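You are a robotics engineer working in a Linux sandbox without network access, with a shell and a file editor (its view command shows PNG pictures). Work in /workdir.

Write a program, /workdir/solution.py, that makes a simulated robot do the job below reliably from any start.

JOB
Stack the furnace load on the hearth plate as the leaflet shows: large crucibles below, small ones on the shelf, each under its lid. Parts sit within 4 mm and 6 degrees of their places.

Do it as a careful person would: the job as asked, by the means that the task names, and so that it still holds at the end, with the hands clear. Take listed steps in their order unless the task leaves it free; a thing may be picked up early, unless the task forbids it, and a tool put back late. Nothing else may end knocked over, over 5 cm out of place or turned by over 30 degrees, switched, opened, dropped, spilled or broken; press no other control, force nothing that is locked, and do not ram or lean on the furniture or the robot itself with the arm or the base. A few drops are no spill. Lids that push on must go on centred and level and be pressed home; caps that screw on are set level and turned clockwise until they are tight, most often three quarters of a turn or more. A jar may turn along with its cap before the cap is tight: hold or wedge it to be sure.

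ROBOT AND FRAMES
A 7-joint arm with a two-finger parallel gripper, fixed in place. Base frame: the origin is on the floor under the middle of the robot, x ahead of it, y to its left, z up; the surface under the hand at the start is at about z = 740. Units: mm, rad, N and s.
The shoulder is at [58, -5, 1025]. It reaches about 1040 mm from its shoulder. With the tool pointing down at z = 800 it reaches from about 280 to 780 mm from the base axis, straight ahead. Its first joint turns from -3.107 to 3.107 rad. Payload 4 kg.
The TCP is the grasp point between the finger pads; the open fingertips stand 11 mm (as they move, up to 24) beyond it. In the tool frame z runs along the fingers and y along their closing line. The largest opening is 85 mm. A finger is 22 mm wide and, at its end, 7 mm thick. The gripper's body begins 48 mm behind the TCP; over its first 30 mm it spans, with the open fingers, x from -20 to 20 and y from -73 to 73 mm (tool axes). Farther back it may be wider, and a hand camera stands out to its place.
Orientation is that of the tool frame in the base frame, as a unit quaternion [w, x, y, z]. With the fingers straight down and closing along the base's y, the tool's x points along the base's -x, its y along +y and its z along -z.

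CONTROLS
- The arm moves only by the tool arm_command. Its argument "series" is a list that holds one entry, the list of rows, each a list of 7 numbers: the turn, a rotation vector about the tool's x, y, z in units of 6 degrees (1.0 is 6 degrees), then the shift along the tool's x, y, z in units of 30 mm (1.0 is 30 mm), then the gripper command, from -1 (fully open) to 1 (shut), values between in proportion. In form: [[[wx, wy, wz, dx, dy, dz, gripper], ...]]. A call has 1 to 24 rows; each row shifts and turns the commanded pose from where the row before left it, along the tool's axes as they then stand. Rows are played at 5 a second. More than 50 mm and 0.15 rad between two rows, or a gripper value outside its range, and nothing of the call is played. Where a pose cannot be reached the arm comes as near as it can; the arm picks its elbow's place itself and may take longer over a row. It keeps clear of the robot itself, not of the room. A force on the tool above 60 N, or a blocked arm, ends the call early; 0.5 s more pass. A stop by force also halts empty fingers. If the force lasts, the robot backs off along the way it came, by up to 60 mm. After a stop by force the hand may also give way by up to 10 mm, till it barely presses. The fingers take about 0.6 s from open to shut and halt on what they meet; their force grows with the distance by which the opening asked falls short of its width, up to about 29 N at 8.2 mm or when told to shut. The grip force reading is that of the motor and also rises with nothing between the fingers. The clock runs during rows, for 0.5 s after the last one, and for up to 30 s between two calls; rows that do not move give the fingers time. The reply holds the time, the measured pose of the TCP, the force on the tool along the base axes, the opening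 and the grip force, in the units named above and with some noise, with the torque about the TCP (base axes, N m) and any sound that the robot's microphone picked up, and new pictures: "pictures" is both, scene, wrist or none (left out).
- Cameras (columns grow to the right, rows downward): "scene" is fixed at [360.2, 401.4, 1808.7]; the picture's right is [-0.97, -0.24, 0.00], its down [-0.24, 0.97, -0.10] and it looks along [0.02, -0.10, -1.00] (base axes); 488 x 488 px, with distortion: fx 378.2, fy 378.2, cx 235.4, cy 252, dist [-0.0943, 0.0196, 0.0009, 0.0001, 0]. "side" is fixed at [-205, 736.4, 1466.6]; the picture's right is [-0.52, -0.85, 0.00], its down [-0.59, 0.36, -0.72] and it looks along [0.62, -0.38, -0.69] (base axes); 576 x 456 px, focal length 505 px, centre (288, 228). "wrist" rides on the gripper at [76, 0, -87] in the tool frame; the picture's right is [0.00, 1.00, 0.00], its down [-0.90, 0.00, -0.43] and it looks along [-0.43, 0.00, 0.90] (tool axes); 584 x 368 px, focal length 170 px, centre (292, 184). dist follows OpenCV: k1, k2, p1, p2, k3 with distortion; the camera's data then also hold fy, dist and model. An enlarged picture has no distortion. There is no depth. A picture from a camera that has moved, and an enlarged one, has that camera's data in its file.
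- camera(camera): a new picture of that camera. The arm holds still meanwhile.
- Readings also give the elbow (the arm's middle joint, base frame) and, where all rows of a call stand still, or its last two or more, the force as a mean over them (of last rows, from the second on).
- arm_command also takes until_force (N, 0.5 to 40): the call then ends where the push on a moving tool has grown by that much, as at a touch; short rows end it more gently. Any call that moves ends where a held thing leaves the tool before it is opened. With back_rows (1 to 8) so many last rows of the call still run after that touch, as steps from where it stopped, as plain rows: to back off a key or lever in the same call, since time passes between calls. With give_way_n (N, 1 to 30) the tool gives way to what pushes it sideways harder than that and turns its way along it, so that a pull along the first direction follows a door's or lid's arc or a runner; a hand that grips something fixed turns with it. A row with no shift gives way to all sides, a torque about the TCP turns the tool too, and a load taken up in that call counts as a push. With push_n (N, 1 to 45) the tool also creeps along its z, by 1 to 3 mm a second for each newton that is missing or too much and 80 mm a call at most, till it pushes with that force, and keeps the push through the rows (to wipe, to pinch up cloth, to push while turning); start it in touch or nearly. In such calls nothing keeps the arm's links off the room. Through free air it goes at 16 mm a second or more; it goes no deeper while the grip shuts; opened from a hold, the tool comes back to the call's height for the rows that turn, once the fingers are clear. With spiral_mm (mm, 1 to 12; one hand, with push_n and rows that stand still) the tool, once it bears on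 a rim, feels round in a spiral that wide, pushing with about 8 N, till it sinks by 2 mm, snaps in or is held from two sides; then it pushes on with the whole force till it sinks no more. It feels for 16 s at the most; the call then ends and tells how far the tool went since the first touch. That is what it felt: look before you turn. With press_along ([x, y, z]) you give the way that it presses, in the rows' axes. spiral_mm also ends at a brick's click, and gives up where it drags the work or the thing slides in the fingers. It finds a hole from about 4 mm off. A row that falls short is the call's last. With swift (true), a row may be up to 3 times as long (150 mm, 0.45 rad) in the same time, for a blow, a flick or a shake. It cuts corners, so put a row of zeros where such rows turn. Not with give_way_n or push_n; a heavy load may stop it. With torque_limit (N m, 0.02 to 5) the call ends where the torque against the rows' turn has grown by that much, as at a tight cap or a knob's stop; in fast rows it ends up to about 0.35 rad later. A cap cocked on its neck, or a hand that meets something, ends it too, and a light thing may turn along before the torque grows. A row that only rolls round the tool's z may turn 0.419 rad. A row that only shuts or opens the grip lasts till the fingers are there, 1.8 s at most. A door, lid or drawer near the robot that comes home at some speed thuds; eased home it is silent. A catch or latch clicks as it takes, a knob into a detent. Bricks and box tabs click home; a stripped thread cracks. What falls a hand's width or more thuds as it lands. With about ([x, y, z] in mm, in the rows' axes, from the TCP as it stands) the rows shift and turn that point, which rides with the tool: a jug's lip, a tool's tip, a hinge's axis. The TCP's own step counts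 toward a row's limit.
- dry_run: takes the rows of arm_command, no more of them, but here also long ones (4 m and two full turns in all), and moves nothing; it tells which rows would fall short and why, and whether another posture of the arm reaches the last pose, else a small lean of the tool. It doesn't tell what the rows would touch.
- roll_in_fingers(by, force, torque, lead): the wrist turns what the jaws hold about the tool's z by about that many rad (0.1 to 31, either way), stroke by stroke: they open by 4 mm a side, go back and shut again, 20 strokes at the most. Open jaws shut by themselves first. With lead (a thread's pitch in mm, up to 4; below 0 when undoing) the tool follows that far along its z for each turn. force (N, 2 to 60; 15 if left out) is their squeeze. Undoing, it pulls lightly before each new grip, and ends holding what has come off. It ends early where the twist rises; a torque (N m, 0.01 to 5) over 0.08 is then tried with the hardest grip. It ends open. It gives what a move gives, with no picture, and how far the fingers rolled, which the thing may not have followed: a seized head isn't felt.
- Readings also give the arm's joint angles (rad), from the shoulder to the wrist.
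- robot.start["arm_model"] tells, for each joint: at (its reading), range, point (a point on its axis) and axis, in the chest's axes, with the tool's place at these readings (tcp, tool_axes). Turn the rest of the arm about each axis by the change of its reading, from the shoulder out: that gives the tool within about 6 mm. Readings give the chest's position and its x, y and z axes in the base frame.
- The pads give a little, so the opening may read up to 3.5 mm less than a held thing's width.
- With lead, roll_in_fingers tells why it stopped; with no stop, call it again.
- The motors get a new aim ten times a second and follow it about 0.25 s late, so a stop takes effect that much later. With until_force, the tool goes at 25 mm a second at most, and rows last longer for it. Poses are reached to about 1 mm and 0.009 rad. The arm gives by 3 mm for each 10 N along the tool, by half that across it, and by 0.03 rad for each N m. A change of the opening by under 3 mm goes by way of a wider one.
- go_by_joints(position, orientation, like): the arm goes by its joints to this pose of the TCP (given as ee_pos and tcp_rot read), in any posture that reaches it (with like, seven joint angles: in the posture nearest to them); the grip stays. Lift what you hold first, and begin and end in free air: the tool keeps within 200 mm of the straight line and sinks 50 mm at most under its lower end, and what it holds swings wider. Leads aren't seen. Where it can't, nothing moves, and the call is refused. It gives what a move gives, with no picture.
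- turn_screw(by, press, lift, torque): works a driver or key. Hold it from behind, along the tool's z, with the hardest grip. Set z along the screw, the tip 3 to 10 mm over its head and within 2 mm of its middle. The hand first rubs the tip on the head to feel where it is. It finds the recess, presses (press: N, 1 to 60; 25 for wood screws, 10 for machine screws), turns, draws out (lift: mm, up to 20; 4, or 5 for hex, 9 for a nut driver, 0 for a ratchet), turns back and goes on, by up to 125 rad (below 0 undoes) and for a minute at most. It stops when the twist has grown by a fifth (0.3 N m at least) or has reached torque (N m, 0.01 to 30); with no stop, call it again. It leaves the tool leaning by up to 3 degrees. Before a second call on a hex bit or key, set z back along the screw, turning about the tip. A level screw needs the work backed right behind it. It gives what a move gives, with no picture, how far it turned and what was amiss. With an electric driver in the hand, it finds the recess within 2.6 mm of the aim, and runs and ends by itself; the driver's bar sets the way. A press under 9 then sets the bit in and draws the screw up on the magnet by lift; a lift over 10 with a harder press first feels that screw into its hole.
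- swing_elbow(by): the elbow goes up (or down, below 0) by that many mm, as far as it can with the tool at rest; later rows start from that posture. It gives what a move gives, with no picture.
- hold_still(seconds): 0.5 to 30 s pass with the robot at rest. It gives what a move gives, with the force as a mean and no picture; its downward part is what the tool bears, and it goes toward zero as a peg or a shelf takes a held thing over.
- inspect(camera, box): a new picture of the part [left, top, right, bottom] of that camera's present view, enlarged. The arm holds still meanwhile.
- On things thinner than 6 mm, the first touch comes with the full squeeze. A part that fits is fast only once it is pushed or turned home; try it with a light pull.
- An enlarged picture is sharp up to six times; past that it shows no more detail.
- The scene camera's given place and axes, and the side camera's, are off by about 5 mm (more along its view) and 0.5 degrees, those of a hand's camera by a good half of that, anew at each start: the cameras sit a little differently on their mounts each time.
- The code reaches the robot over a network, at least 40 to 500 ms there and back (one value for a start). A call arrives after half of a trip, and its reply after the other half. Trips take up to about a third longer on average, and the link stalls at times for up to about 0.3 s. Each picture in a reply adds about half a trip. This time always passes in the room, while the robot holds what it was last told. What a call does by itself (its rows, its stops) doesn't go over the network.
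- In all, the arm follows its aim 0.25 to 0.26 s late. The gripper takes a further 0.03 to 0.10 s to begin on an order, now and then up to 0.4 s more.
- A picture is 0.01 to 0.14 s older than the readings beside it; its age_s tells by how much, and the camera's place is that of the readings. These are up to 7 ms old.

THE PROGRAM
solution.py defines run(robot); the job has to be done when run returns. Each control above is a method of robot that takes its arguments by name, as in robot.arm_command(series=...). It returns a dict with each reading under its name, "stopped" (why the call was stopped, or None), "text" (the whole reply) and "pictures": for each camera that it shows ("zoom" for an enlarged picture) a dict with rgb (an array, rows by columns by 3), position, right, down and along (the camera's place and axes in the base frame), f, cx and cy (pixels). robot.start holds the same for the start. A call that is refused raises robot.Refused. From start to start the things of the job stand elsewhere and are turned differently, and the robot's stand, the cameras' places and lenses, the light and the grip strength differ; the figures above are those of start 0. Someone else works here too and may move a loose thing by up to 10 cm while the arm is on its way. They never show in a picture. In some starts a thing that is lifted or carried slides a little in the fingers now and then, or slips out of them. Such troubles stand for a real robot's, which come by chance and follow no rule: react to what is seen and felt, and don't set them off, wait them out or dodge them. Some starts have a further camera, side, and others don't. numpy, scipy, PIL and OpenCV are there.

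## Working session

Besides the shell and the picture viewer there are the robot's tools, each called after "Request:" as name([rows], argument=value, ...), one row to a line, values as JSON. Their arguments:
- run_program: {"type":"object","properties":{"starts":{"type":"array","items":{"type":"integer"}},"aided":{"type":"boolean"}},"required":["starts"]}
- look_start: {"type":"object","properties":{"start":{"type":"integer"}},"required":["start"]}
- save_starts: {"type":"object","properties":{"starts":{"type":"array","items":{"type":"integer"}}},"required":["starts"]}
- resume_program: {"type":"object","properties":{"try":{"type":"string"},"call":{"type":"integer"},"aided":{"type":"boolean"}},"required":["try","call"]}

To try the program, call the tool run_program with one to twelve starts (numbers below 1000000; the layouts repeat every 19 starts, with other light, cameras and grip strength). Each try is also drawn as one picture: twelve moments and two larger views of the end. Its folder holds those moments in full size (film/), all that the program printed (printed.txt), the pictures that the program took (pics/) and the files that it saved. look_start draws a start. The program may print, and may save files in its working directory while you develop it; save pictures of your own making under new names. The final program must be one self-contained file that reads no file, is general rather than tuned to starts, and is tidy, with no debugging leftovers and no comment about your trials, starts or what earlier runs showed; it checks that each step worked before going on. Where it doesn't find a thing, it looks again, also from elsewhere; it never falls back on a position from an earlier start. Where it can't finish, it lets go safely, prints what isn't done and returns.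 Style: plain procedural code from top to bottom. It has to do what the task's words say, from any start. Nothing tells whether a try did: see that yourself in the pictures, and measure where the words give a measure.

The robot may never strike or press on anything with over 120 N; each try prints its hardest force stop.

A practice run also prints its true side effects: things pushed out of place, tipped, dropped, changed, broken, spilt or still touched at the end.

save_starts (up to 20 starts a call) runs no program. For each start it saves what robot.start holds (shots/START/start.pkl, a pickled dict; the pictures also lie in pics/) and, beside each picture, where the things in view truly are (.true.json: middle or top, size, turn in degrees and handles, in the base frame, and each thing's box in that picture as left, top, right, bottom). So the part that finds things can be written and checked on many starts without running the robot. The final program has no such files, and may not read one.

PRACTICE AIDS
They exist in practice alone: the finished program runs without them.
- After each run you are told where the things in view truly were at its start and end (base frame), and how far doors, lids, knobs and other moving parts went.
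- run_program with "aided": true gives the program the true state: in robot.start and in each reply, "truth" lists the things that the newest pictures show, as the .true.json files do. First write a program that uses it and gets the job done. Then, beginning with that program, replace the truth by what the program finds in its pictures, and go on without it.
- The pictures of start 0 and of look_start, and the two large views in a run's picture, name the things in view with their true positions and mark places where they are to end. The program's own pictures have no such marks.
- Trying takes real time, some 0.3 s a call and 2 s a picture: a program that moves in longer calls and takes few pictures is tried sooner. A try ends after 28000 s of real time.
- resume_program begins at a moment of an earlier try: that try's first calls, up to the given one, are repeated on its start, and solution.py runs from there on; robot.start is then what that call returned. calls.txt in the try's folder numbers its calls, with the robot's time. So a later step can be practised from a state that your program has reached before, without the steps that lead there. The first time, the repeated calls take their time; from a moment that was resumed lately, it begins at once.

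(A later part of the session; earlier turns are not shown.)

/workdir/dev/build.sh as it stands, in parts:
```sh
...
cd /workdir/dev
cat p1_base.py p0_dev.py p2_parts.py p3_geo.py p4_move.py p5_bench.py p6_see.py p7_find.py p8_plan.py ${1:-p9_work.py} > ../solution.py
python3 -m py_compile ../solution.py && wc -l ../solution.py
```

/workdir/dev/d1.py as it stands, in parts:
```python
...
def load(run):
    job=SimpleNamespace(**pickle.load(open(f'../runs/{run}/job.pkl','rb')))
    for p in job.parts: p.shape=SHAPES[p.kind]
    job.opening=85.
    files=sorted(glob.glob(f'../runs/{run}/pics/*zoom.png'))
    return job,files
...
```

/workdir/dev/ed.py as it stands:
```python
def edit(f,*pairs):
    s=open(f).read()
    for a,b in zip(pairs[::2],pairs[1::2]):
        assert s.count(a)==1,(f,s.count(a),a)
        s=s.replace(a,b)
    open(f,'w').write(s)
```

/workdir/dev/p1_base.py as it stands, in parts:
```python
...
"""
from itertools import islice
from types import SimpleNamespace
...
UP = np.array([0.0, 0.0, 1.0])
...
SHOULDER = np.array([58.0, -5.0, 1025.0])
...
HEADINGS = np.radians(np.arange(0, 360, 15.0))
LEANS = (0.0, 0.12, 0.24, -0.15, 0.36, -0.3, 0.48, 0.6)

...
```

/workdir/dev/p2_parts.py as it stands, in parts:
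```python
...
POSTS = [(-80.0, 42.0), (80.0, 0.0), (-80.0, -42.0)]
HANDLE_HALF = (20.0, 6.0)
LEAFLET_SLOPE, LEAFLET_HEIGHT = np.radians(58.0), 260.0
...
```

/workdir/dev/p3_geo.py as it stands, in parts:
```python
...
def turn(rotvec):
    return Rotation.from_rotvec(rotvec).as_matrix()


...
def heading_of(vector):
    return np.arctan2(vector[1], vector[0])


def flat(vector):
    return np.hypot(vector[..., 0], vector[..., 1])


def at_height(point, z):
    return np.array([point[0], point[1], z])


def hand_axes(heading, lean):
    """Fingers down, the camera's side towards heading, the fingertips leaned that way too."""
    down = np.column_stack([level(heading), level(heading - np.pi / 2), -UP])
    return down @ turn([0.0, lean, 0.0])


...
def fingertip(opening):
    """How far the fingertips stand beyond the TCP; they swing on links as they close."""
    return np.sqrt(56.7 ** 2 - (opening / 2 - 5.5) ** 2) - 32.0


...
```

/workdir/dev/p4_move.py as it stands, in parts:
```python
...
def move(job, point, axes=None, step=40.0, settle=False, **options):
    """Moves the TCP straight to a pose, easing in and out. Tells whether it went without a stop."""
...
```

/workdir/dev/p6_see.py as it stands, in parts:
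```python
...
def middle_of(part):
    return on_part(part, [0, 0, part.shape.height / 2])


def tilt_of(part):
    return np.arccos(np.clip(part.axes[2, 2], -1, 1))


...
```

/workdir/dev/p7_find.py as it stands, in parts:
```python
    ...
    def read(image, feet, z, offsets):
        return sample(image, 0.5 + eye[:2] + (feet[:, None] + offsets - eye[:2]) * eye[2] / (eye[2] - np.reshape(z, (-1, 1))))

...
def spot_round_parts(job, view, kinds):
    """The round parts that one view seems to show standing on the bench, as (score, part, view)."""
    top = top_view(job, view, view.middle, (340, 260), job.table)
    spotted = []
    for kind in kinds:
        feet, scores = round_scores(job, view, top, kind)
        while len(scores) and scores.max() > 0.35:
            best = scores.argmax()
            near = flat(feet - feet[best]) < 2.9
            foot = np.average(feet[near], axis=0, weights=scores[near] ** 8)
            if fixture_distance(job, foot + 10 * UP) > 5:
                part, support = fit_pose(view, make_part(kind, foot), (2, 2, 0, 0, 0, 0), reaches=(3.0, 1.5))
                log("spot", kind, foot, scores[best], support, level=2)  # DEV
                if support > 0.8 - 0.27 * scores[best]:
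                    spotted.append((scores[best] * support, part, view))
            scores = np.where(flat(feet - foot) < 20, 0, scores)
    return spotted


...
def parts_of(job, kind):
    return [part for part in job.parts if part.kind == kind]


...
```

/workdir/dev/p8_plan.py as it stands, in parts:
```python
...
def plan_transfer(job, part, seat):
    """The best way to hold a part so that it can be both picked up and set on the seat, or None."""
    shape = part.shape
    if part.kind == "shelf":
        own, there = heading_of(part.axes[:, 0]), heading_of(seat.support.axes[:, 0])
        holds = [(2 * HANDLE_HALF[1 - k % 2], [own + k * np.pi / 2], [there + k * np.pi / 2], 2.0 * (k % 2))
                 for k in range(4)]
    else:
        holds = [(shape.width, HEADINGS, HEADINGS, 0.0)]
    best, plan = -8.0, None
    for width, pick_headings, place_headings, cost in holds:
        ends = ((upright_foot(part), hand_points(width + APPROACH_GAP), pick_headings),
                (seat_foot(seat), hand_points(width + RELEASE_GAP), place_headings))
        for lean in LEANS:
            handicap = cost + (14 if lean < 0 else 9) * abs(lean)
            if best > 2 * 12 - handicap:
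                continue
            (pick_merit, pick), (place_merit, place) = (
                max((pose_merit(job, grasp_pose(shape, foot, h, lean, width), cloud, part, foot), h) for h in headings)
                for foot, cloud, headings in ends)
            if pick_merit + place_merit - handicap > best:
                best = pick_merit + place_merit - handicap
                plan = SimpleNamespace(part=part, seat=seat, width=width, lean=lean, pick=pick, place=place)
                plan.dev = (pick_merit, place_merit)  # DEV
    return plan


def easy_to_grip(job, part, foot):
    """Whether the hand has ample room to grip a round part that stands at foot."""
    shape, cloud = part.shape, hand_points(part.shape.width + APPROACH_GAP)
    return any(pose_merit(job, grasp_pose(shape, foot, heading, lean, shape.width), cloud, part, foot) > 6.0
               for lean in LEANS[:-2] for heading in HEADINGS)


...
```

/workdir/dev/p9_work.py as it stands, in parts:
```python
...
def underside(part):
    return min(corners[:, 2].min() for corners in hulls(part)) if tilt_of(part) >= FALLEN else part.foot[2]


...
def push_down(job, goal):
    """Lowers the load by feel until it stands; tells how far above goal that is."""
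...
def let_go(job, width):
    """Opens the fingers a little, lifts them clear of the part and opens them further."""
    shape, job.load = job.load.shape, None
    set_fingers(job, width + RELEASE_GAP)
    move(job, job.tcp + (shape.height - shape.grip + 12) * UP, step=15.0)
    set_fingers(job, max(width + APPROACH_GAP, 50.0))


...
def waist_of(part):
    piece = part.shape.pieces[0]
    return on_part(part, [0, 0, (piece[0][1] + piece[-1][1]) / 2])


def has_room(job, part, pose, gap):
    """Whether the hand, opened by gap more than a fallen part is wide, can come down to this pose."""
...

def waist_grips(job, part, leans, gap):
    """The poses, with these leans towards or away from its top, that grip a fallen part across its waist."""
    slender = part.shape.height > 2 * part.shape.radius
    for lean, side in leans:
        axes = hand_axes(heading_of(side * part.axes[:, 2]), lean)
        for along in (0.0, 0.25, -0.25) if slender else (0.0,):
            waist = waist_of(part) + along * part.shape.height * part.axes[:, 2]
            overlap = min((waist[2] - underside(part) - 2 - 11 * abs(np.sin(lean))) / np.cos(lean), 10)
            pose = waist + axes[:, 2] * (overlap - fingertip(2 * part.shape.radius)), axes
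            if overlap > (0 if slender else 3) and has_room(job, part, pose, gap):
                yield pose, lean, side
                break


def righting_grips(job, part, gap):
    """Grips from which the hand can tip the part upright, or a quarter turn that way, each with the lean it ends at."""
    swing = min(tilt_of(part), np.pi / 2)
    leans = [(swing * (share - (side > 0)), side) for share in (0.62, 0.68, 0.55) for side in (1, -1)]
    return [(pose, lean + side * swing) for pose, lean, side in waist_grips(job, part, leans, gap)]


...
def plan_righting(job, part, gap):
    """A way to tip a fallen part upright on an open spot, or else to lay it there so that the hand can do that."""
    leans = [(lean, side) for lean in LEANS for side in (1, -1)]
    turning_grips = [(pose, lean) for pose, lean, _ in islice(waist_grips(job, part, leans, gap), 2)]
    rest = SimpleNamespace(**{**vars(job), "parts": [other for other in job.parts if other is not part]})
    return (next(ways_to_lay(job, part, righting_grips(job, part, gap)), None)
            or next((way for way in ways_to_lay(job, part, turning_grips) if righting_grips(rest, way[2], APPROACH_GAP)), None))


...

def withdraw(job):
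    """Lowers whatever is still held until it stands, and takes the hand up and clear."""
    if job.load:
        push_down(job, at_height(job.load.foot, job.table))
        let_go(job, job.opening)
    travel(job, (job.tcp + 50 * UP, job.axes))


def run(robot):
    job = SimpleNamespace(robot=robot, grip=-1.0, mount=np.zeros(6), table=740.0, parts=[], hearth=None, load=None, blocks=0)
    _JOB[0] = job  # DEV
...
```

View /tmp/a.png

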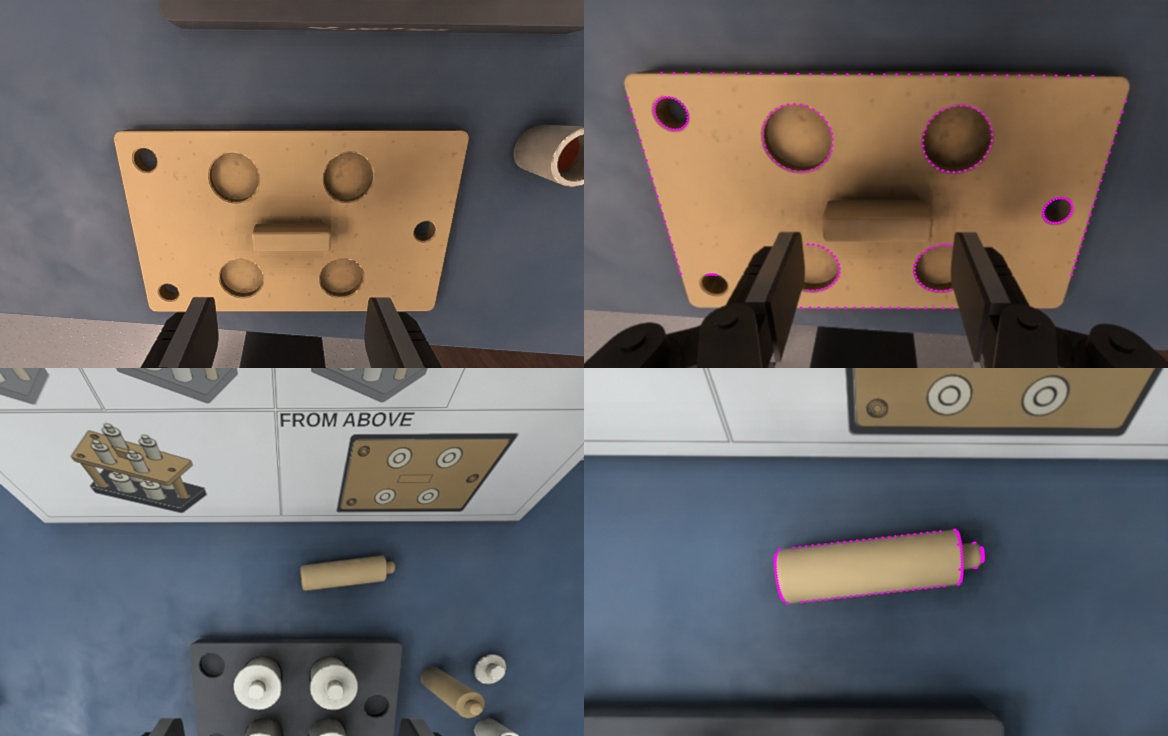

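```bash
cd /workdir/dev; python3 - <<'EOF'
from ed import edit
edit('p2_parts.py','HANDLE_HALF = (20.0, 6.0)','HANDLE_HALF = (22.0, 6.0)')
edit('p8_plan.py','2.0 * (k % 2))','5.0 * (k % 2))','LEANS[:-2]','LEANS[:6]')
edit('p1_base.py','0.48, 0.6)','0.48, 0.6, 0.72, 0.85)','from itertools import islice','from itertools import islice, product')
edit('p7_find.py','if support > 0.8 - 0.27 * scores[best]:','if support > 0.8 - (0 if part.shape.tan else 0.27 * scores[best]):')
s=open('p9_work.py').read()
a=s.index('def waist_grips');b=s.index('def righting_grips')
s=s[:a]+'''def waist_grips(job, part, leans, gap):
    """The poses, with these leans towards or away from its top, that grip a fallen part across its waist."""
    shape, axis = part.shape, part.axes[:, 2]
    slender = shape.height > 2 * shape.radius
    for roll, along, (lean, side) in product((0.0, 0.15, -0.15), (0.0, 0.25, -0.25) if slender else (0.0,), leans):
        axes = turn(roll * axis) @ hand_axes(heading_of(side * axis), lean)
        waist = waist_of(part) + along * shape.height * axis
        lowest_corner = abs(axes[2, :2]) @ (11, shape.radius + 8)
        overlap = min((underside(part) + 2 + lowest_corner - waist[2]) / axes[2, 2], 10)
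        pose = waist + axes[:, 2] * (overlap - fingertip(2 * shape.radius)), axes
        if overlap > (0 if slender and not roll else 3) and has_room(job, part, pose, gap):
            yield pose, lean, side


'''+s[b:]
a=s.index('def withdraw');b=s.index('def run')
s=s[:a]+'''def withdraw(job):
    """Lowers whatever is still held until it stands, and takes the hand up and clear."""
    job.blocks = -np.inf
    if job.load:
        push_down(job, at_height(job.load.foot, job.table))
        let_go(job, job.opening)
    move(job, at_height(job.tcp, max(job.tcp[2], job.table + 230)))


'''+s[b:]
open('p9_work.py','w').write(s)
edit('p9_work.py','for pose, lean, side in waist_grips(job, part, leans, gap)]','for pose, lean, side in islice(waist_grips(job, part, leans, gap), 6)]',
'leans = [(lean, side) for lean in LEANS for side in (1, -1)]','leans = list(product(LEANS[:7], (1, -1)))')
EOF
./build.sh
cat > d3.py <<'EOF'
exec(open('d1.py').read().split("if __name__")[0])
rng=np.random.default_rng(0)
for run in ['013_start136','009_start7','009_start6','009_start10','013_start112']:
  job,files=load(run);job.reply={};
  if '136' in run:
    p=min(parts_of(job,'prop'),key=lambda p:flat(p.foot-[488,556,0]));old=p.foot,p.axes
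    p.axes=turn(np.radians(-38)*UP)@turn([0,np.pi/2,0]);p.foot=p.foot+at_height(np.array([528,524,0])-middle_of(p),job.table-underside(p))
    print('case 136',bool(plan_righting(job,p,14)));p.foot,p.axes=old
  for kind in ['large crucible','large lid','prop','small crucible','small lid']:
    res=[];t=time.time()
    for p in parts_of(job,kind):
      for k in range(3):
        old=p.foot,p.axes
        p.axes=turn(rng.uniform(0,6.28)*UP)@turn([0,np.radians(p.shape.rests[1]),0]);p.foot=p.foot+at_height(old[0]-middle_of(p),job.table-underside(p))
        way=plan_righting(job,p,14) or plan_righting(job,p,7)
        res.append('N%d'%flat(p.foot-SHOULDER) if not way else 'd' if tilt_of(way[2])<tilt_of(p)-.5 else 't');p.foot,p.axes=old
    print(run,kind,' '.join(res),round(time.time()-t,1))
    if kind!='small crucible' and kind!='small lid': job.parts=[p for p in job.parts if p.kind!=kind]
EOF
python3 d3.py
```

```text
1571 ../solution.py
case 136 True
013_start136 large crucible t t t t t d t t d d t d 0.6
013_start136 large lid d t t t d d d d d d t t 0.5
013_start136 prop t d d t t t t d t 1.1
013_start136 small crucible t t d N840 N821 N816 d t d t d d 1.2
013_start136 small lid d d t t t t d t t d t t 0.8
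009_start7 large crucible t d d d t d t d t t d d 0.6
009_start7 large lid N697 t t 0.2
009_start7 prop d d d d t t t d t 0.6
009_start7 small crucible t t d d d d d d d t t d 0.9
009_start7 small lid t t t d t t N760 t t d t t 1.0
009_start6 large crucible d d d t t t d t d t d d 0.8
009_start6 large lid d d d t d d d t t d t d 0.4
009_start6 prop t t t d t t d d t 1.2
009_start6 small crucible t d t t d d d t t d d d 1.5
009_start6 small lid t d d t t t t d t d d t 1.2
009_start10 large crucible d d t d d d d d d d d d 0.6
009_start10 large lid d t t d d t t t t t t t 0.8
009_start10 prop d d t t t t t d d 1.0
009_start10 small crucible t t d d t d t t t t t t 1.1
009_start10 small lid t t t d d d t d t t t t 0.7
013_start112 large crucible d d t t t t t t d t d t 1.6
013_start112 large lid d t t d t d d t d N666 t d 0.7
013_start112 prop t d d t t t d d d 0.5
013_start112 small crucible d d t t t t t d d t t d 0.7
013_start112 small lid t t t t t t t t d t t d 0.7
```

```bash
cd /workdir/dev; ls; wc -l p*.py; cat build.sh; ls ../runs | tail -30
```

```text
P0.pkl
build.sh
c1.py
collect.py
common.py
d1.py
d2.py
d3.py
ed.py
f1.py
g1.py
g2.py
h1.py
lib0.py
m1.py
m2.py
m3.py
m4.py
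m5.py
meas.py
ov.py
p0_dev.py
p1_base.py
p2_parts.py
p3_geo.py
p4_move.py
p5_bench.py
p6_see.py
p7_find.py
p7_old.py
p8_old.py
p8_plan.py
p9_drop.py
p9_drop_tail.py
p9_hand.py
p9_survey.py
p9_work.py
p9_work_old.py
s1.py
st.py
t1.py
t2.py
t3.py
t4.py
t5.py
t6.py
t7.py
    20 p0_dev.py
    35 p1_base.py
    51 p2_parts.py
   137 p3_geo.py
    74 p4_move.py
    73 p5_bench.py
   248 p6_see.py
   179 p7_find.py
   140 p7_old.py
   207 p8_old.py
   263 p8_plan.py
   510 p9_drop.py
    20 p9_drop_tail.py
    13 p9_hand.py
    12 p9_survey.py
   491 p9_work.py
   220 p9_work_old.py
  2693 total
#!/bin/bash
cd /workdir/dev
cat p1_base.py p0_dev.py p2_parts.py p3_geo.py p4_move.py p5_bench.py p6_see.py p7_find.py p8_plan.py ${1:-p9_work.py} > ../solution.py
python3 -m py_compile ../solution.py && wc -l ../solution.py
005_start1
005_start14
005_start17
005_start3
005_start5
005_start7
005_start9
006_start5
006_start9
007_start0
007_start1
007_start2
007_start3
007_start4
007_start6
008_start0
009_start10
009_start3
009_start5
009_start6
009_start7
009_start8
012_start102
012_start109
012_start116
012_start124
013_start112
013_start121
013_start122
013_start136
```

```bash
cd /workdir/dev; cat p1_base.py p0_dev.py p2_parts.py p3_geo.py p4_move.py
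```

```text
"""Stacks the furnace load on the hearth plate in the order of the leaflet.

Lengths are in mm and angles in rad, in the base frame unless a name says otherwise.
"""
from itertools import islice, product
from types import SimpleNamespace

import cv2
import numpy as np
from scipy.optimize import least_squares
from scipy.spatial.transform import Rotation

UP = np.array([0.0, 0.0, 1.0])

# The robot.
SHOULDER = np.array([58.0, -5.0, 1025.0])
UPPER_ARM, FOREARM, WRIST_TO_TCP = 420.8, 314.4, 309.5
FULL_OPENING = 85.0
CAMERA_PLACE = np.array([76.2, 0.0, -86.75])
CAMERA_AXES = np.array([[0.0, -0.9027, -0.4303], [1.0, 0.0, 0.0], [0.0, -0.4303, 0.9027]])
# The gripper's plug, its camera and the camera's bracket as boxes, and the wrist as rings, in the tool frame.
HAND_BOXES = [((-58, -19, -118), (-30, 19, -81)), ((30, -16, -116), (99, 16, -74)), ((0, -48, -165), (76, 48, -136))]
HAND_RINGS = [(radius, z) for radius, levels in ((39, range(-84, -140, -10)), (50, range(-140, -280, -20)),
                                                 (68, range(-280, -370, -20))) for z in levels]

# How parts are gripped: by how much the fingers stand wider than a part, and the hand's turns and leans.
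APPROACH_GAP, RELEASE_GAP = 14.0, 9.0
HEADINGS = np.radians(np.arange(0, 360, 15.0))
LEANS = (0.0, 0.12, 0.24, -0.15, 0.36, -0.3, 0.48, 0.6, 0.72, 0.85)

# A part that is tilted further than this has fallen over.
FALLEN = 0.3

# The size of a cell in the map of the bench.
CELL = 3.0
import time as _time  # DEV
_T0 = _time.time()  # DEV
_JOB = [None]  # DEV
def log(*items, level=1):  # DEV
    np.set_printoptions(precision=2, suppress=True, linewidth=200)  # DEV
    t = getattr(_JOB[0], "reply", {}).get("t", 0) if _JOB[0] else 0  # DEV
    text = " ".join(f"{i:.2f}" if isinstance(i, (float, np.floating)) else str(i) for i in items)  # DEV
    with open(globals().get("_LOG", "log.txt"), "a") as f:  # DEV
        f.write(f"{'  ' * (level - 1)}[{t:.0f}s c{getattr(_JOB[0], 'calls', 0)} p{getattr(_JOB[0], 'pics', 0)}] {text}\n")  # DEV
def snap(job, view, parts):  # DEV
    import pickle  # DEV
    im = view.rgb.astype(np.uint8)[..., ::-1].copy()  # DEV
    for p in [p for p in parts if p.kind != "bench"]:  # DEV
        for a, b in project(view, on_part(p, outline(view, p, job.parts)[0])) * 16 - 8:  # DEV
            cv2.circle(im, (int(a), int(b)), 12, (255, 0, 255), -1, cv2.LINE_AA, 4)  # DEV
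    cv2.imwrite(f"ov_{job.pics:03d}.jpg", im)  # DEV
def keep(job):  # DEV
    import pickle  # DEV
    with open("states.pkl", "ab") as f:  # DEV
        pickle.dump({k: v for k, v in vars(job).items() if k in ("pics", "parts", "hearth", "mount", "opening", "load", "load_foot", "load_axes", "table", "tcp", "axes")}, f)  # DEV

# Round parts are made of pieces, each a convex outline of (radius, height) corners from the foot up.
# bore: the edge of a crucible's mouth. width: what the fingers span. grip: the height of the
# fingertips. pinch: the height at which the part's axis meets the fingers' middle line.
# rests: the tilts, in degrees, at which the part may come to rest after a fall.
KNOB = [(6.2, 9.5), (6.8, 18.9), (5.8, 20.0)]
SHAPES = {
    "large crucible": SimpleNamespace(
        pieces=[[(16.2, 0.0), (17.6, 1.9), (19.0, 39.6), (18.6, 40.0)]], bore=(16.1, 39.6), tan=False,
        radius=19.0, height=40.0, width=37.6, grip=17.0, pinch=34.0, count=4, rests=(0, 88, 179)),
    "large lid": SimpleNamespace(
        pieces=[[(20.05, 6.0), (20.05, 8.15), (19.2, 9.0), (7.0, 9.5)], KNOB], bore=None, tan=False,
        radius=20.0, height=20.0, width=13.4, grip=11.3, pinch=24.0, count=4, rests=(0, 141)),
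    "prop": SimpleNamespace(
        pieces=[[(9.8, 0.0), (11.1, 1.3), (11.0, 73.4), (10.4, 74.0)], [(5.0, 74.0), (5.0, 81.5), (2.8, 84.0)]],
        bore=None, tan=True, radius=11.0, height=84.0, width=22.0, grip=40.0, pinch=58.0, count=3, rests=(0, 90)),
    "small crucible": SimpleNamespace(
        pieces=[[(11.2, 0.0), (12.4, 1.3), (13.85, 35.2), (13.1, 36.0)]], bore=(11.0, 35.3), tan=False,
        radius=13.85, height=36.0, width=27.0, grip=15.0, pinch=31.0, count=4, rests=(0, 87.6, 179)),
    "small lid": SimpleNamespace(
        pieces=[[(14.8, 6.0), (14.8, 8.2), (14.0, 9.0), (7.0, 9.5)], KNOB], bore=None, tan=False,
        radius=14.8, height=20.0, width=13.4, grip=11.3, pinch=24.0, count=4, rests=(0, 127)),
    "hearth plate": SimpleNamespace(
        half=(100.0, 64.0), top=20.0, well=19.1, hole=12.1, bore=None, tan=False,
        radius=119.0, height=20.0, count=1),
    "shelf": SimpleNamespace(
        half=(95.0, 57.0), top=12.0, well=13.9, hole=6.3, bore=None, tan=True,
        radius=111.0, height=28.0, width=12.0, grip=14.0, pinch=22.0, count=1),
}
PLATES = ("hearth plate", "shelf")
WELLS = [(-32.0, 32.0), (32.0, 32.0), (-32.0, -32.0), (32.0, -32.0)]
POSTS = [(-80.0, 42.0), (80.0, 0.0), (-80.0, -42.0)]
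HANDLE_HALF = (22.0, 6.0)
LEAFLET_SLOPE, LEAFLET_HEIGHT = np.radians(58.0), 260.0

# The leaflet's steps: the part, what it goes on, the places there, the height of the seated part's
# foot above that of its support, and how deep it sinks in.
STEPS = [
    ("large crucible", "hearth plate", WELLS, 12.0, 8.0),
    ("large lid", "large crucible", [(0.0, 0.0)], 34.0, 6.0),
    ("prop", "hearth plate", POSTS, 12.0, 8.0),
    ("shelf", "hearth plate", [(0.0, 0.0)], 86.0, 10.0),
    ("small crucible", "shelf", WELLS, 5.0, 7.0),
    ("small lid", "small crucible", [(0.0, 0.0)], 30.0, 6.0),
]


class Trouble(Exception):
    """Something that keeps the job from going on."""



# ---------------------------------------------------------------- geometry

def turn(rotvec):
    return Rotation.from_rotvec(rotvec).as_matrix()


def turn_between(a, b):
    """The rotation vector, in the axes of a, that leads from orientation a to b."""
    return Rotation.from_matrix(a.T @ b).as_rotvec()


def wrap(angle):
    return (angle + np.pi) % (2 * np.pi) - np.pi


def ramp(values, low, high):
    return np.clip((values - low) / (high - low), 0, 1)


def level(heading):
    return np.array([np.cos(heading), np.sin(heading), 0.0])


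def heading_of(vector):
    return np.arctan2(vector[1], vector[0])


def flat(vector):
    return np.hypot(vector[..., 0], vector[..., 1])


def at_height(point, z):
    return np.array([point[0], point[1], z])


def hand_axes(heading, lean):
    """Fingers down, the camera's side towards heading, the fingertips leaned that way too."""
    down = np.column_stack([level(heading), level(heading - np.pi / 2), -UP])
    return down @ turn([0.0, lean, 0.0])


def hand_heading(axes):
    return heading_of(axes[:, 1]) + np.pi / 2


def fingertip(opening):
    """How far the fingertips stand beyond the TCP; they swing on links as they close."""
    return np.sqrt(56.7 ** 2 - (opening / 2 - 5.5) ** 2) - 32.0


def hand_boxes(opening):
    """The fingers and the palm as boxes (low corner, high corner) in the tool frame."""
    tip, y = fingertip(opening), opening / 2
    finger = [((-11, y, tip - 20), (11, y + 8, tip)),
              ((-12, y, tip - 38), (12, y + 14, tip - 20)),
              ((-19, y, tip - 62), (19, y + 32, tip - 38))]
    other = [((a[0], -b[1], a[2]), (b[0], -a[1], b[2])) for a, b in finger]
    return np.array(finger + other + [((-20, -55 - y * 0.45, -90), (20, 55 + y * 0.45, -40))], float)


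# ---------------------------------------------------------------- pictures

def project(view, points):
    x, y, z = np.moveaxis((points - view.place) @ view.axes, -1, 0)
    z = np.maximum(z, 1.0)
    x, y = x / z, y / z
    if view.dist is not None:
        k1, k2, p1, p2, k3 = view.dist
        r2 = x * x + y * y
        gain = 1 + r2 * (k1 + r2 * (k2 + r2 * k3))
        x, y = (x * gain + 2 * p1 * x * y + p2 * (r2 + 2 * x * x),
                y * gain + 2 * p2 * x * y + p1 * (r2 + 2 * y * y))
    return np.stack([view.f * x + view.cx, view.f * y + view.cy], -1)


def sample(image, pixels):
    grid = (pixels - 0.5).astype(np.float32)
    return cv2.remap(image, grid[..., 0], grid[..., 1], cv2.INTER_LINEAR, borderMode=cv2.BORDER_REPLICATE)


def remount(view, mount):
    """Corrects a wrist view for the camera's shift (mm) and turn (mrad) on its mount."""
    view.place = view.given_place + view.given_axes @ mount[:3]
    view.axes = view.given_axes @ turn(mount[3:] / 1000)


def make_view(job, picture, on_wrist):
    """A picture with its camera's data, its blue-to-red ratio, its brightness and where it is overexposed."""
    place = np.array(picture["position"], float)
    axes = Rotation.from_matrix(np.column_stack([picture[k] for k in ("right", "down", "along")])).as_matrix()
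    rgb = cv2.GaussianBlur(np.asarray(picture["rgb"], np.float32), (0, 0), 0.7)
    view = SimpleNamespace(rgb=rgb, blue=np.log((rgb[..., 2] + 12) / (rgb[..., 0] + 12)), light=rgb.mean(2),
                           glare=ramp(rgb[..., 0], 230, 248), given_place=place, given_axes=axes, place=place, axes=axes,
                           f=picture["f"], cx=picture["cx"], cy=picture["cy"], dist=picture.get("dist"), on_wrist=on_wrist)
    if on_wrist:
        view.tool_axes = axes @ CAMERA_AXES.T
        view.tcp = place - view.tool_axes @ CAMERA_PLACE
        view.opening = job.opening
        remount(view, job.mount)
    return view


def in_sight(view, points, border=2):
    """Which points lie inside the picture and not behind the fingers or the palm."""
    pixels = project(view, points)
    height, width = view.light.shape
    seen = ((pixels > border) & (pixels < (width - border, height - border))).all(-1)
    if view.on_wrist:
        eye = (view.place - view.tcp) @ view.tool_axes
        rays = (points[seen] - view.place) @ view.tool_axes + 1e-9
        free = np.ones(len(rays), bool)
        for low, high in hand_boxes(view.opening):
            a, b = (low - 0.6 - eye) / rays, (high + 0.6 - eye) / rays
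            enter, leave = np.minimum(a, b).max(1), np.maximum(a, b).min(1)
            free &= (enter > leave) | (enter > 1) | (leave < 0)
        seen[seen] = free
    return seen


def close_up(job, points, margin=6.0):
    """An enlarged wrist picture that just takes in these points."""
    wide = job.wrist_view
    eye = SimpleNamespace(given_place=job.tcp + job.axes @ CAMERA_PLACE, given_axes=job.axes @ CAMERA_AXES,
                          f=wide.f, cx=wide.cx, cy=wide.cy, dist=None)
    remount(eye, job.mount)
    pixels = project(eye, np.concatenate([points + d for d in margin * np.vstack([np.eye(3), -np.eye(3)])]))
    size = np.array(wide.light.shape[::-1], float)
    low, high = np.clip(pixels.min(0), 0, size), np.clip(pixels.max(0), 0, size)
    half = size / 2 * np.clip(((high - low) / size).max(), 1 / 6, 1)
    middle = np.clip((low + high) / 2, half, size - half)
    reply = job.robot.inspect(camera="wrist", box=[float(v) for v in (*(middle - half), *(middle + half))])
    job.calls, job.pics = getattr(job, "calls", 0) + 1, getattr(job, "pics", 0) + 1  # DEV
    keep(job)  # DEV
    return make_view(job, reply["pictures"]["zoom"], True)


# ---------------------------------------------------------------- moving

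def take_readings(job, reply):
    w, x, y, z = reply["tcp_rot"]
    job.tcp = np.array(reply["ee_pos"], float)
    job.axes = Rotation.from_quat([x, y, z, w]).as_matrix()
    job.opening = float(reply["width"])
    job.reply = reply
    job.calls = getattr(job, "calls", -1) + 1  # DEV
    _t = reply.get("text", "")  # DEV
    if (reply.get("stopped") and "as much as was asked" not in _t) or "out of reach" in _t or "sound" in _t or "heard" in _t:  # DEV
        log("REPLY", [x for x in _t.split("\n") if x.split(":")[0] not in ("t", "ee_pos", "tcp_rot", "contact_force", "ft_torque", "grasp_force", "elbow", "chest position", "chest axes")])  # DEV
    if job.load:
        job.load.foot, job.load.axes = job.tcp + job.axes @ job.load_foot, job.axes @ job.load_axes


def side_angle(point, axes):
    """How far the camera's side of the hand is turned from pointing away from the shoulder."""
    return wrap(hand_heading(axes) - heading_of(point - SHOULDER))


def pose_between(start, goal, share, start_side=None):
    """A pose on the straight way. The hand turns about the vertical, never through its last joint's stop."""
    (p0, a0), (p1, a1) = start, goal
    side0 = side_angle(p0, a0) if start_side is None else start_side
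    sweep = side_angle(p1, a1) - side0 + wrap(heading_of(p1 - SHOULDER) - heading_of(p0 - SHOULDER))
    rest = turn_between(turn(sweep * UP) @ a0, a1)
    return p0 + share * (p1 - p0), turn(share * sweep * UP) @ a0 @ turn(share * rest)


def raise_elbow(job):
    """Swings the elbow back up once it has strayed to the side, where the forearm could meet the wall."""
    arm = job.tcp - WRIST_TO_TCP * job.axes[:, 2] - SHOULDER
    astray = (np.array(job.reply["elbow"]) - SHOULDER) @ level(heading_of(arm) + np.pi / 2)
    if abs(astray) > 90:
        before = job.reply["elbow"], job.tcp  # DEV
        take_readings(job, job.robot.swing_elbow(by=float(abs(astray))))
        log("elbow", astray, "->", (np.array(job.reply["elbow"]) - SHOULDER) @ level(heading_of(arm) + np.pi / 2), "up", job.reply["elbow"][2] - before[0][2], "tcp", job.tcp - before[1], level=2)  # DEV


def move(job, point, axes=None, step=40.0, settle=False, **options):
    """Moves the TCP straight to a pose, easing in and out. Tells whether it went without a stop."""
    start, goal = (job.tcp, job.axes), (point, job.axes if axes is None else axes)
    roll = job.reply["joint angles"][6]
    side = roll + wrap(side_angle(*start) - roll)
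    swing = 4 * np.linalg.norm(turn_between(job.axes, pose_between(start, goal, 0.25, side)[1]))
    rows = max(np.linalg.norm(point - job.tcp) / step, swing / 0.13)
    speeds = np.ones(int(np.ceil(rows)) or 1)
    if rows > 2:
        speeds = np.r_[0.4, 0.75, speeds[2:], 0.7, 0.3]
    poses = [start] + [pose_between(start, goal, s, side) for s in np.cumsum(speeds) / speeds.sum()]
    series = [[*(turn_between(a0, a1) / np.radians(6)), *((p1 - p0) @ a0 / 30), job.grip]
              for (p0, a0), (p1, a1) in zip(poses, poses[1:])]
    series += [[0.0] * 6 + [job.grip]] * settle
    for first in range(0, len(series), 24):
        chunk = [[float(v) for v in row] for row in series[first:first + 24]]
        take_readings(job, job.robot.arm_command(series=[chunk], **options))
        if "blocked" in (job.reply["stopped"] or ""):
            job.blocks += 1
            if job.blocks > 2:
                raise Trouble("the arm is blocked")
            raise_elbow(job)
            return False
        if job.reply["stopped"]:
            return False
    return True


def set_fingers(job, opening):
    """Opens or closes the fingers to about this width; 0 is the full squeeze."""
    job.grip = float(np.clip(1 - 2 * opening / FULL_OPENING, -1, 1))
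    take_readings(job, job.robot.arm_command(series=[[[0.0] * 6 + [job.grip]] * 2]))
```

```bash
cd /workdir/dev; cat p5_bench.py p6_see.py
```

```text
# ---------------------------------------------------------------- the bench

def grid(origin, right, xs, ys):
    """A level grid of points: columns run along right, rows at right angles to it."""
    x, y = np.meshgrid(xs, ys)
    return origin + x[..., None] * right + y[..., None] * np.cross(UP, right)


def bare_bench(views, points):
    """Which of these points show the bench's blue top in at least one view."""
    bare = np.zeros(points.shape[:2], bool)
    for view in views:
        seen = in_sight(view, points)
        blue = view.blue - view.glare
        bare |= seen & (sample(blue, project(view, points)) > np.percentile(blue, 96) - 0.15)
    return cv2.morphologyEx(bare.astype(np.uint8), cv2.MORPH_OPEN, np.ones((3, 3), np.uint8))


def find_bench(job, views):
    """Finds the bench's front edge, its axes, and the walls at its right end and its back."""
    steps = np.arange(-1300.0, 1300.0, 4.0)
    points = grid(job.table * UP, level(0.0), steps, steps)
    bare = bare_bench(views, points)
    count, labels, stats, _ = cv2.connectedComponentsWithStats(cv2.dilate(bare, np.ones((15, 15), np.uint8)))
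    if count < 2:
        raise Trouble("the bench was not found")
    bare &= (labels == 1 + stats[1:, cv2.CC_STAT_AREA].argmax()).astype(np.uint8)
    rim = points[(bare > 0) & (cv2.erode(bare, np.ones((3, 3), np.uint8)) == 0)]

    def straightness(heading):
        depth = rim @ level(heading)
        near = np.percentile(depth, 0.5)
        return np.exp(-((depth - near) / 8) ** 2).sum() * (near > 100)

    job.ahead = level(max(np.radians(np.arange(-180, 180, 0.25)), key=straightness))
    job.right = np.cross(job.ahead, UP)
    job.front, job.back = np.percentile(rim @ job.ahead, [0.5, 99.7])
    job.wall = np.percentile(rim @ job.right, 99.7)


def find_leaflets(job, views):
    """The leaflets on their stands, each as (left, right, foot) along the bench's axes."""
    across, depth = np.arange(job.wall - 1400, job.wall, 3.0), np.arange(job.front + 280, job.back - 20, 3.0)
    covered = 1 - bare_bench(views, grid(job.table * UP, job.right, across, depth))
    covered = cv2.morphologyEx(covered, cv2.MORPH_OPEN, np.ones((41, 85), np.uint8), borderValue=0)
    count, labels, stats, _ = cv2.connectedComponentsWithStats(covered)
    job.leaflets = []
    for label in range(1, count):
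        columns = np.flatnonzero((labels == label).any(0))
        foot = np.median((labels[:, columns] == label).argmax(0)[-100:])
        job.leaflets.append((across[columns[0]], across[columns[-1]], depth[int(foot)]))


def fixture_distance(job, points):
    """How far points are from the walls, the door frame in front of the bench and the leaflets."""
    u, v, z = points @ job.right, points @ job.ahead, points[..., 2] - job.table
    distance = np.minimum(job.wall - u - 30 * (v < job.front + 10), job.back - v)
    for left, right, foot in job.leaflets:
        off_face = np.maximum(z * np.cos(LEAFLET_SLOPE) - (v - foot) * np.sin(LEAFLET_SLOPE), z - LEAFLET_HEIGHT)
        beside = np.maximum(left - u, u - right)
        distance = np.minimum(distance, np.hypot(np.maximum(off_face, 0), np.maximum(beside, 0))
                              + np.minimum(np.maximum(off_face, beside), 0))
    return distance


def learn_bench_colour(job, views):
    points = grid(job.table * UP, job.right, np.arange(job.wall - 900, job.wall, 4.0), job.front + np.arange(0, 400, 4.0))
    bare = bare_bench(views, points) > 0
    colours = [(sample(view.blue, project(view, points))[mask], sample(view.light, project(view, points))[mask])
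               for view in views for mask in [bare & in_sight(view, points)]]
    job.bench_blue, job.bench_light = (float(np.median(np.concatenate(c))) for c in zip(*colours))


# ---------------------------------------------------------------- outlines

def make_part(kind, foot, heading=0.0):
    """A part's pose is the middle of its underside and its axes; seat tells where it is stacked."""
    return SimpleNamespace(kind=kind, shape=SHAPES[kind], foot=np.array(foot, float), axes=turn(heading * UP),
                           seat=None, identity=object())


def on_part(part, points):
    return part.foot + np.asarray(points, float) @ part.axes.T


def middle_of(part):
    return on_part(part, [0, 0, part.shape.height / 2])


def tilt_of(part):
    return np.arccos(np.clip(part.axes[2, 2], -1, 1))


def ring(x, y, z, radius, angles):
    out = np.column_stack([np.cos(angles), np.sin(angles), 0 * angles])
    return np.array([x, y, z]) + radius * out, np.cross(UP, out)


def stroke(a, b, count):
    a, b = np.array(a, float), np.array(b, float)
    return a + np.linspace(0.08, 0.92, count)[:, None] * (b - a), np.tile((b - a) / np.linalg.norm(b - a), (count, 1))


def round_outline(shape, eye):
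    """The edges at which a round part stands against what lies behind it, seen from eye (part's frame)."""
    angles = np.radians(np.arange(0, 360, 6.0))
    facing = heading_of(eye)
    curves = []
    for piece in shape.pieces:
        corners = np.array([(0, piece[0][1]), *piece, (0, piece[-1][1])])
        along = np.diff(corners, axis=0)
        limits = [(r * dz - dr * (z - eye[2])) * np.ones(1) for (r, z), (dr, dz) in zip(corners, along)]
        lit = [dz * flat(eye) * np.cos(angles) > limit for (dr, dz), limit in zip(along, limits)]
        for i, (r, z) in enumerate(piece):
            if i or piece is shape.pieces[0]:
                curves.append(ring(0, 0, z, r, facing + angles[lit[i] != lit[i + 1]]))
            rise = along[i + 1][1]
            if rise > 5 and abs(limits[i + 1][0]) < rise * flat(eye):
                for side in np.array([-1, 1]) * np.arccos(limits[i + 1][0] / (rise * flat(eye))):
                    out = level(facing + side)
                    curves.append(stroke(r * out + z * UP, piece[i + 1][0] * out + piece[i + 1][1] * UP, int(rise / 3)))
    if shape.bore and eye[2] > shape.height + 0.2 * flat(eye):
        r, z = shape.bore
        curves.append(ring(0, 0, z, r, facing + angles[flat(eye) * np.cos(angles) > 0.6 * r]))
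    return curves


def plate_outline(shape):
    """The upper edges of a plate's sides, wells and holes."""
    (a, b), z = shape.half, shape.top - 0.8
    curves = [ring(x, y, z, shape.well, np.radians(np.arange(0, 360, 10.0))) for x, y in WELLS]
    curves += [ring(x, y, z, shape.hole, np.radians(np.arange(0, 360, 12.0))) for x, y in POSTS]
    curves += [stroke((-a, y, z), (a, y, z), 36) for y in (-b, b)]
    return curves + [stroke((x, -b, z), (x, b, z), 24) for x in (-a, a)]


def box_distance(points, half, z0, z1):
    out = np.stack([abs(points[..., 0]) - half[0], abs(points[..., 1]) - half[1],
                    abs(points[..., 2] - (z0 + z1) / 2) - (z1 - z0) / 2], -1)
    return np.linalg.norm(np.maximum(out, 0), axis=-1) + np.minimum(out.max(-1), 0)


def part_distance(part, points):
    """How far points lie outside a part; below 0 inside."""
    local, shape = (points - part.foot) @ part.axes, part.shape
    if part.kind in PLATES:
        return np.minimum(box_distance(local, shape.half, 0, shape.top),
                          box_distance(local, HANDLE_HALF, 0, shape.height))
    local = np.stack([flat(local), 0 * local[..., 0], local[..., 2]], -1)
    return np.min([box_distance(local, (max(r for r, _ in piece), 1e3), piece[0][1], piece[-1][1])
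                   for piece in shape.pieces], 0)


def hulls(part):
    """The corners of the convex pieces that make up a part."""
    shape = part.shape
    if part.kind in PLATES:
        return [on_part(part, [(a * x, b * y, z) for x in (-1, 1) for y in (-1, 1) for z in (0, top)])
                for (a, b), top in ((shape.half, shape.top), (HANDLE_HALF, shape.height))]
    angles = np.radians(np.arange(0, 360, 20.0))
    return [on_part(part, np.concatenate([ring(0, 0, z, r, angles)[0] for r, z in piece])) for piece in shape.pieces]


def silhouette(view, parts, grow=0):
    """The pixels that these parts cover, widened or narrowed by some pixels."""
    mask = np.zeros(view.light.shape, np.uint8)
    for corners in (corners for part in parts for corners in hulls(part)):
        if ((corners - view.place) @ view.axes[:, 2]).min() > 10:
            cv2.fillConvexPoly(mask, cv2.convexHull(np.round(project(view, corners) - 0.5).astype(np.int32)), 1)
    disc = cv2.getStructuringElement(cv2.MORPH_ELLIPSE, (2 * abs(grow) + 1,) * 2)
    return cv2.dilate(mask, disc) if grow > 0 else cv2.erode(mask, disc)


def outline(view, part, others=()):
    """The part's outline points that this view shows, and their directions, in the part's frame."""
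    eye = (view.place - part.foot) @ part.axes
    curves = plate_outline(part.shape) if part.kind in PLATES else round_outline(part.shape, eye)
    local, tangents = (np.concatenate(c) for c in zip(*curves))
    if part.seat and part.kind.endswith("lid"):  # its lower edge merges with the crucible under it
        local[:, 2] = np.maximum(local[:, 2], part.shape.pieces[0][1][1])
    points = on_part(part, local)
    seen = in_sight(view, points, 4)
    rays = view.place - points
    rays /= np.linalg.norm(rays, axis=1)[:, None]
    trail = points[:, None] + rays[:, None] * np.arange(2.0, 130.0, 2.5)[:, None]
    if not part.shape.bore:
        seen &= part_distance(part, trail).min(1) > -1.0
    for other in others:
        if other.identity is not part.identity and flat(other.foot - part.foot) < other.shape.radius + part.shape.radius + 100:
            seen &= part_distance(other, trail).min(1) > (0.0 if other.kind in PLATES else 1.5)
    return local[seen], tangents[seen]


# ---------------------------------------------------------------- fitting outlines to pictures

def edge_normals(view, points, tangents):
    """Where points fall in the picture, the direction across their edge, and the pixels per mm there."""
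    pixels = project(view, points)
    along = project(view, points + 0.1 * tangents) - pixels
    normals = along[..., ::-1] * (1, -1) / (np.linalg.norm(along, axis=-1, keepdims=True) + 1e-9)
    return pixels, normals, view.f / ((points - view.place) @ view.axes[:, 2])


def match_edges(view, points, tangents, reach):
    """Finds the strongest edge across each point within reach (mm)."""
    pixels, normals, scale = edge_normals(view, points, tangents)
    span = max(2.0, np.ceil(reach * np.median(scale)))
    steps = np.arange(-span - 1, span + 1.1, 0.5)
    line = pixels[:, None] + steps[:, None] * normals[:, None]
    colours = np.mean([sample(view.rgb, line + k * (normals[:, ::-1] * (1, -1))[:, None]) for k in (-1.5, 0, 1.5)], 0)
    slope = np.linalg.norm(colours[:, 2:] - colours[:, :-2], axis=2)
    best = 1 + (slope * np.exp(-0.5 * (steps[1:-1] / span) ** 2))[:, 1:-1].argmax(1)
    before, peak, after = (slope[np.arange(len(best)), best + k] for k in (-1, 0, 1))
    shift = steps[best + 1] + np.clip(0.25 * (before - after) / np.minimum(before - 2 * peak + after, -1e-6), -0.5, 0.5)
    sharp = peak > 1.5 + 0.025 * colours.mean((1, 2))
    washed_out = ~sharp & (colours[..., 0].mean(1) > 225)
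    return SimpleNamespace(pixels=pixels + shift[:, None] * normals, normals=normals, scale=scale, sharp=sharp,
                           telling=len(points) - washed_out.sum())


def edge_gaps(view, points, match):
    return (((project(view, points) - match.pixels) * match.normals).sum(1) / match.scale)[match.sharp]


def soften(gaps, scale):
    """Residuals in which stray edges count for little."""
    return np.sign(gaps) * np.sqrt(np.log1p((gaps / scale) ** 2)) * scale / 0.3


def shifted(part, change, frame):
    """The part shifted (mm) and turned about its middle (rad) along the axes of frame."""
    middle = middle_of(part)
    rotation = turn(frame @ change[3:])
    return SimpleNamespace(**{**vars(part), "foot": middle + frame @ change[:3] + rotation @ (part.foot - middle),
                              "axes": rotation @ part.axes})


def search_pose(view, part, spans, frame=np.eye(3), others=()):
    """The pose on a coarse grid, up to spans away, at which the outline lies best on edges."""
    local, tangents = outline(view, part, others)
    if len(local) < 15:
        return part
    size = np.ptp(local, axis=0).max() / 2
    pitch = max(0.8, max(spans[:3]) / 9)
    counts = np.ceil(np.array(spans) * [1, 1, 1, size, size, size] / pitch).astype(int)
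    axes = np.meshgrid(*[np.linspace(-s, s, 2 * n + 1) for s, n in zip(spans, counts)])
    changes = np.stack(axes, -1).reshape(-1, 6)[:30000]
    middle = middle_of(part)
    points = on_part(part, local[::2])
    _, normals, scale = edge_normals(view, points, tangents[::2] @ part.axes.T)
    turns = Rotation.from_rotvec(changes[:, 3:] @ frame.T).as_matrix()
    pixels = project(view, (points - middle) @ turns.transpose(0, 2, 1) + (middle + changes[:, :3] @ frame.T)[:, None])
    across = max(1.0, 0.6 * pitch * np.median(scale))
    tones = np.log(cv2.GaussianBlur(view.rgb, (0, 0), across / 2) + 20)
    steps = np.linalg.norm(sample(tones, pixels + across * normals) - sample(tones, pixels - across * normals), axis=2)
    scores = (steps / (steps + 0.25)).mean(1)
    return shifted(part, changes[scores.argmax()], frame)


def fit_pose(view, part, slack, frame=np.eye(3), others=(), reaches=(2.0, 1.2, 0.7)):
    """Fits a part's outline to a picture; slack tells how free each shift and turn is (0: not at all).

    Returns the fitted part and the share of its visible outline that lies on edges.
    """
    slack = np.array(slack, float)
    free = np.flatnonzero(slack)
    change = np.zeros(6)
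    for reach in reaches:
        posed = shifted(part, change, frame)
        local, tangents = outline(view, posed, others)
        if len(local) < 20:
            return part, 0.0
        match = match_edges(view, on_part(posed, local), tangents @ posed.axes.T, reach)

        def gaps(units):
            change[free] = units * slack[free]
            return edge_gaps(view, on_part(shifted(part, change, frame), local), match)

        best = least_squares(lambda units: np.r_[soften(gaps(units), reach / 4), units],
                             change[free] / slack[free], max_nfev=20).x
        close = abs(gaps(best)) < 0.25 + 0.6 / np.median(match.scale)
    return shifted(part, change, frame), close.sum() / max(match.telling, 20)


def calibrate(job, views):
    """Fits the wrist camera's mounting, the bench's height and the hearth plate's pose to many views at once."""
    hearth = job.hearth
    slack = np.array([2.5, 2.5, 2.5, 4, 4, 4, 10, 10, 3, 0.1])
    units = np.r_[job.mount / slack[:6], np.zeros(4)]

    def apply(units):
        values = units * slack
        for view in views:
            remount(view, values[:6])
        return shifted(hearth, np.r_[values[6:9], 0, 0, values[9]], np.eye(3))

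    guesses = [search_pose(view, hearth, (9, 9, 0, 0, 0, 0.025), others=job.parts) for view in views]
    guesses = [fit_pose(view, guess, (5, 5, 5, 0, 0, 0.05), others=job.parts)[0] for view, guess in zip(views, guesses)]
    for reach in (1.5, 1.5, 1.0, 0.7):
        found = []
        for view, guess in zip(views, guesses):
            local, tangents = outline(view, guess, job.parts)
            if len(local) > 40:
                found.append((view, local, match_edges(view, on_part(guess, local), tangents @ guess.axes.T, reach)))

        def gaps(units):
            posed = apply(units)
            return np.concatenate([edge_gaps(view, on_part(posed, local), match) for view, local, match in found])

        softness = 5.0 if guesses[0] is not guesses[-1] else reach / 4
        units = least_squares(lambda u: np.r_[soften(gaps(u), softness), u], units, max_nfev=30).x
        guesses = [apply(units)] * len(views)
    if np.median(abs(gaps(units))) > 0.4:
        return False
    job.mount = units[:6] * slack[:6]
    hearth.foot, hearth.axes = guesses[0].foot, guesses[0].axes
    job.table = hearth.foot[2]
    log("calibrated", job.mount, hearth.foot)  # DEV
    return True
```

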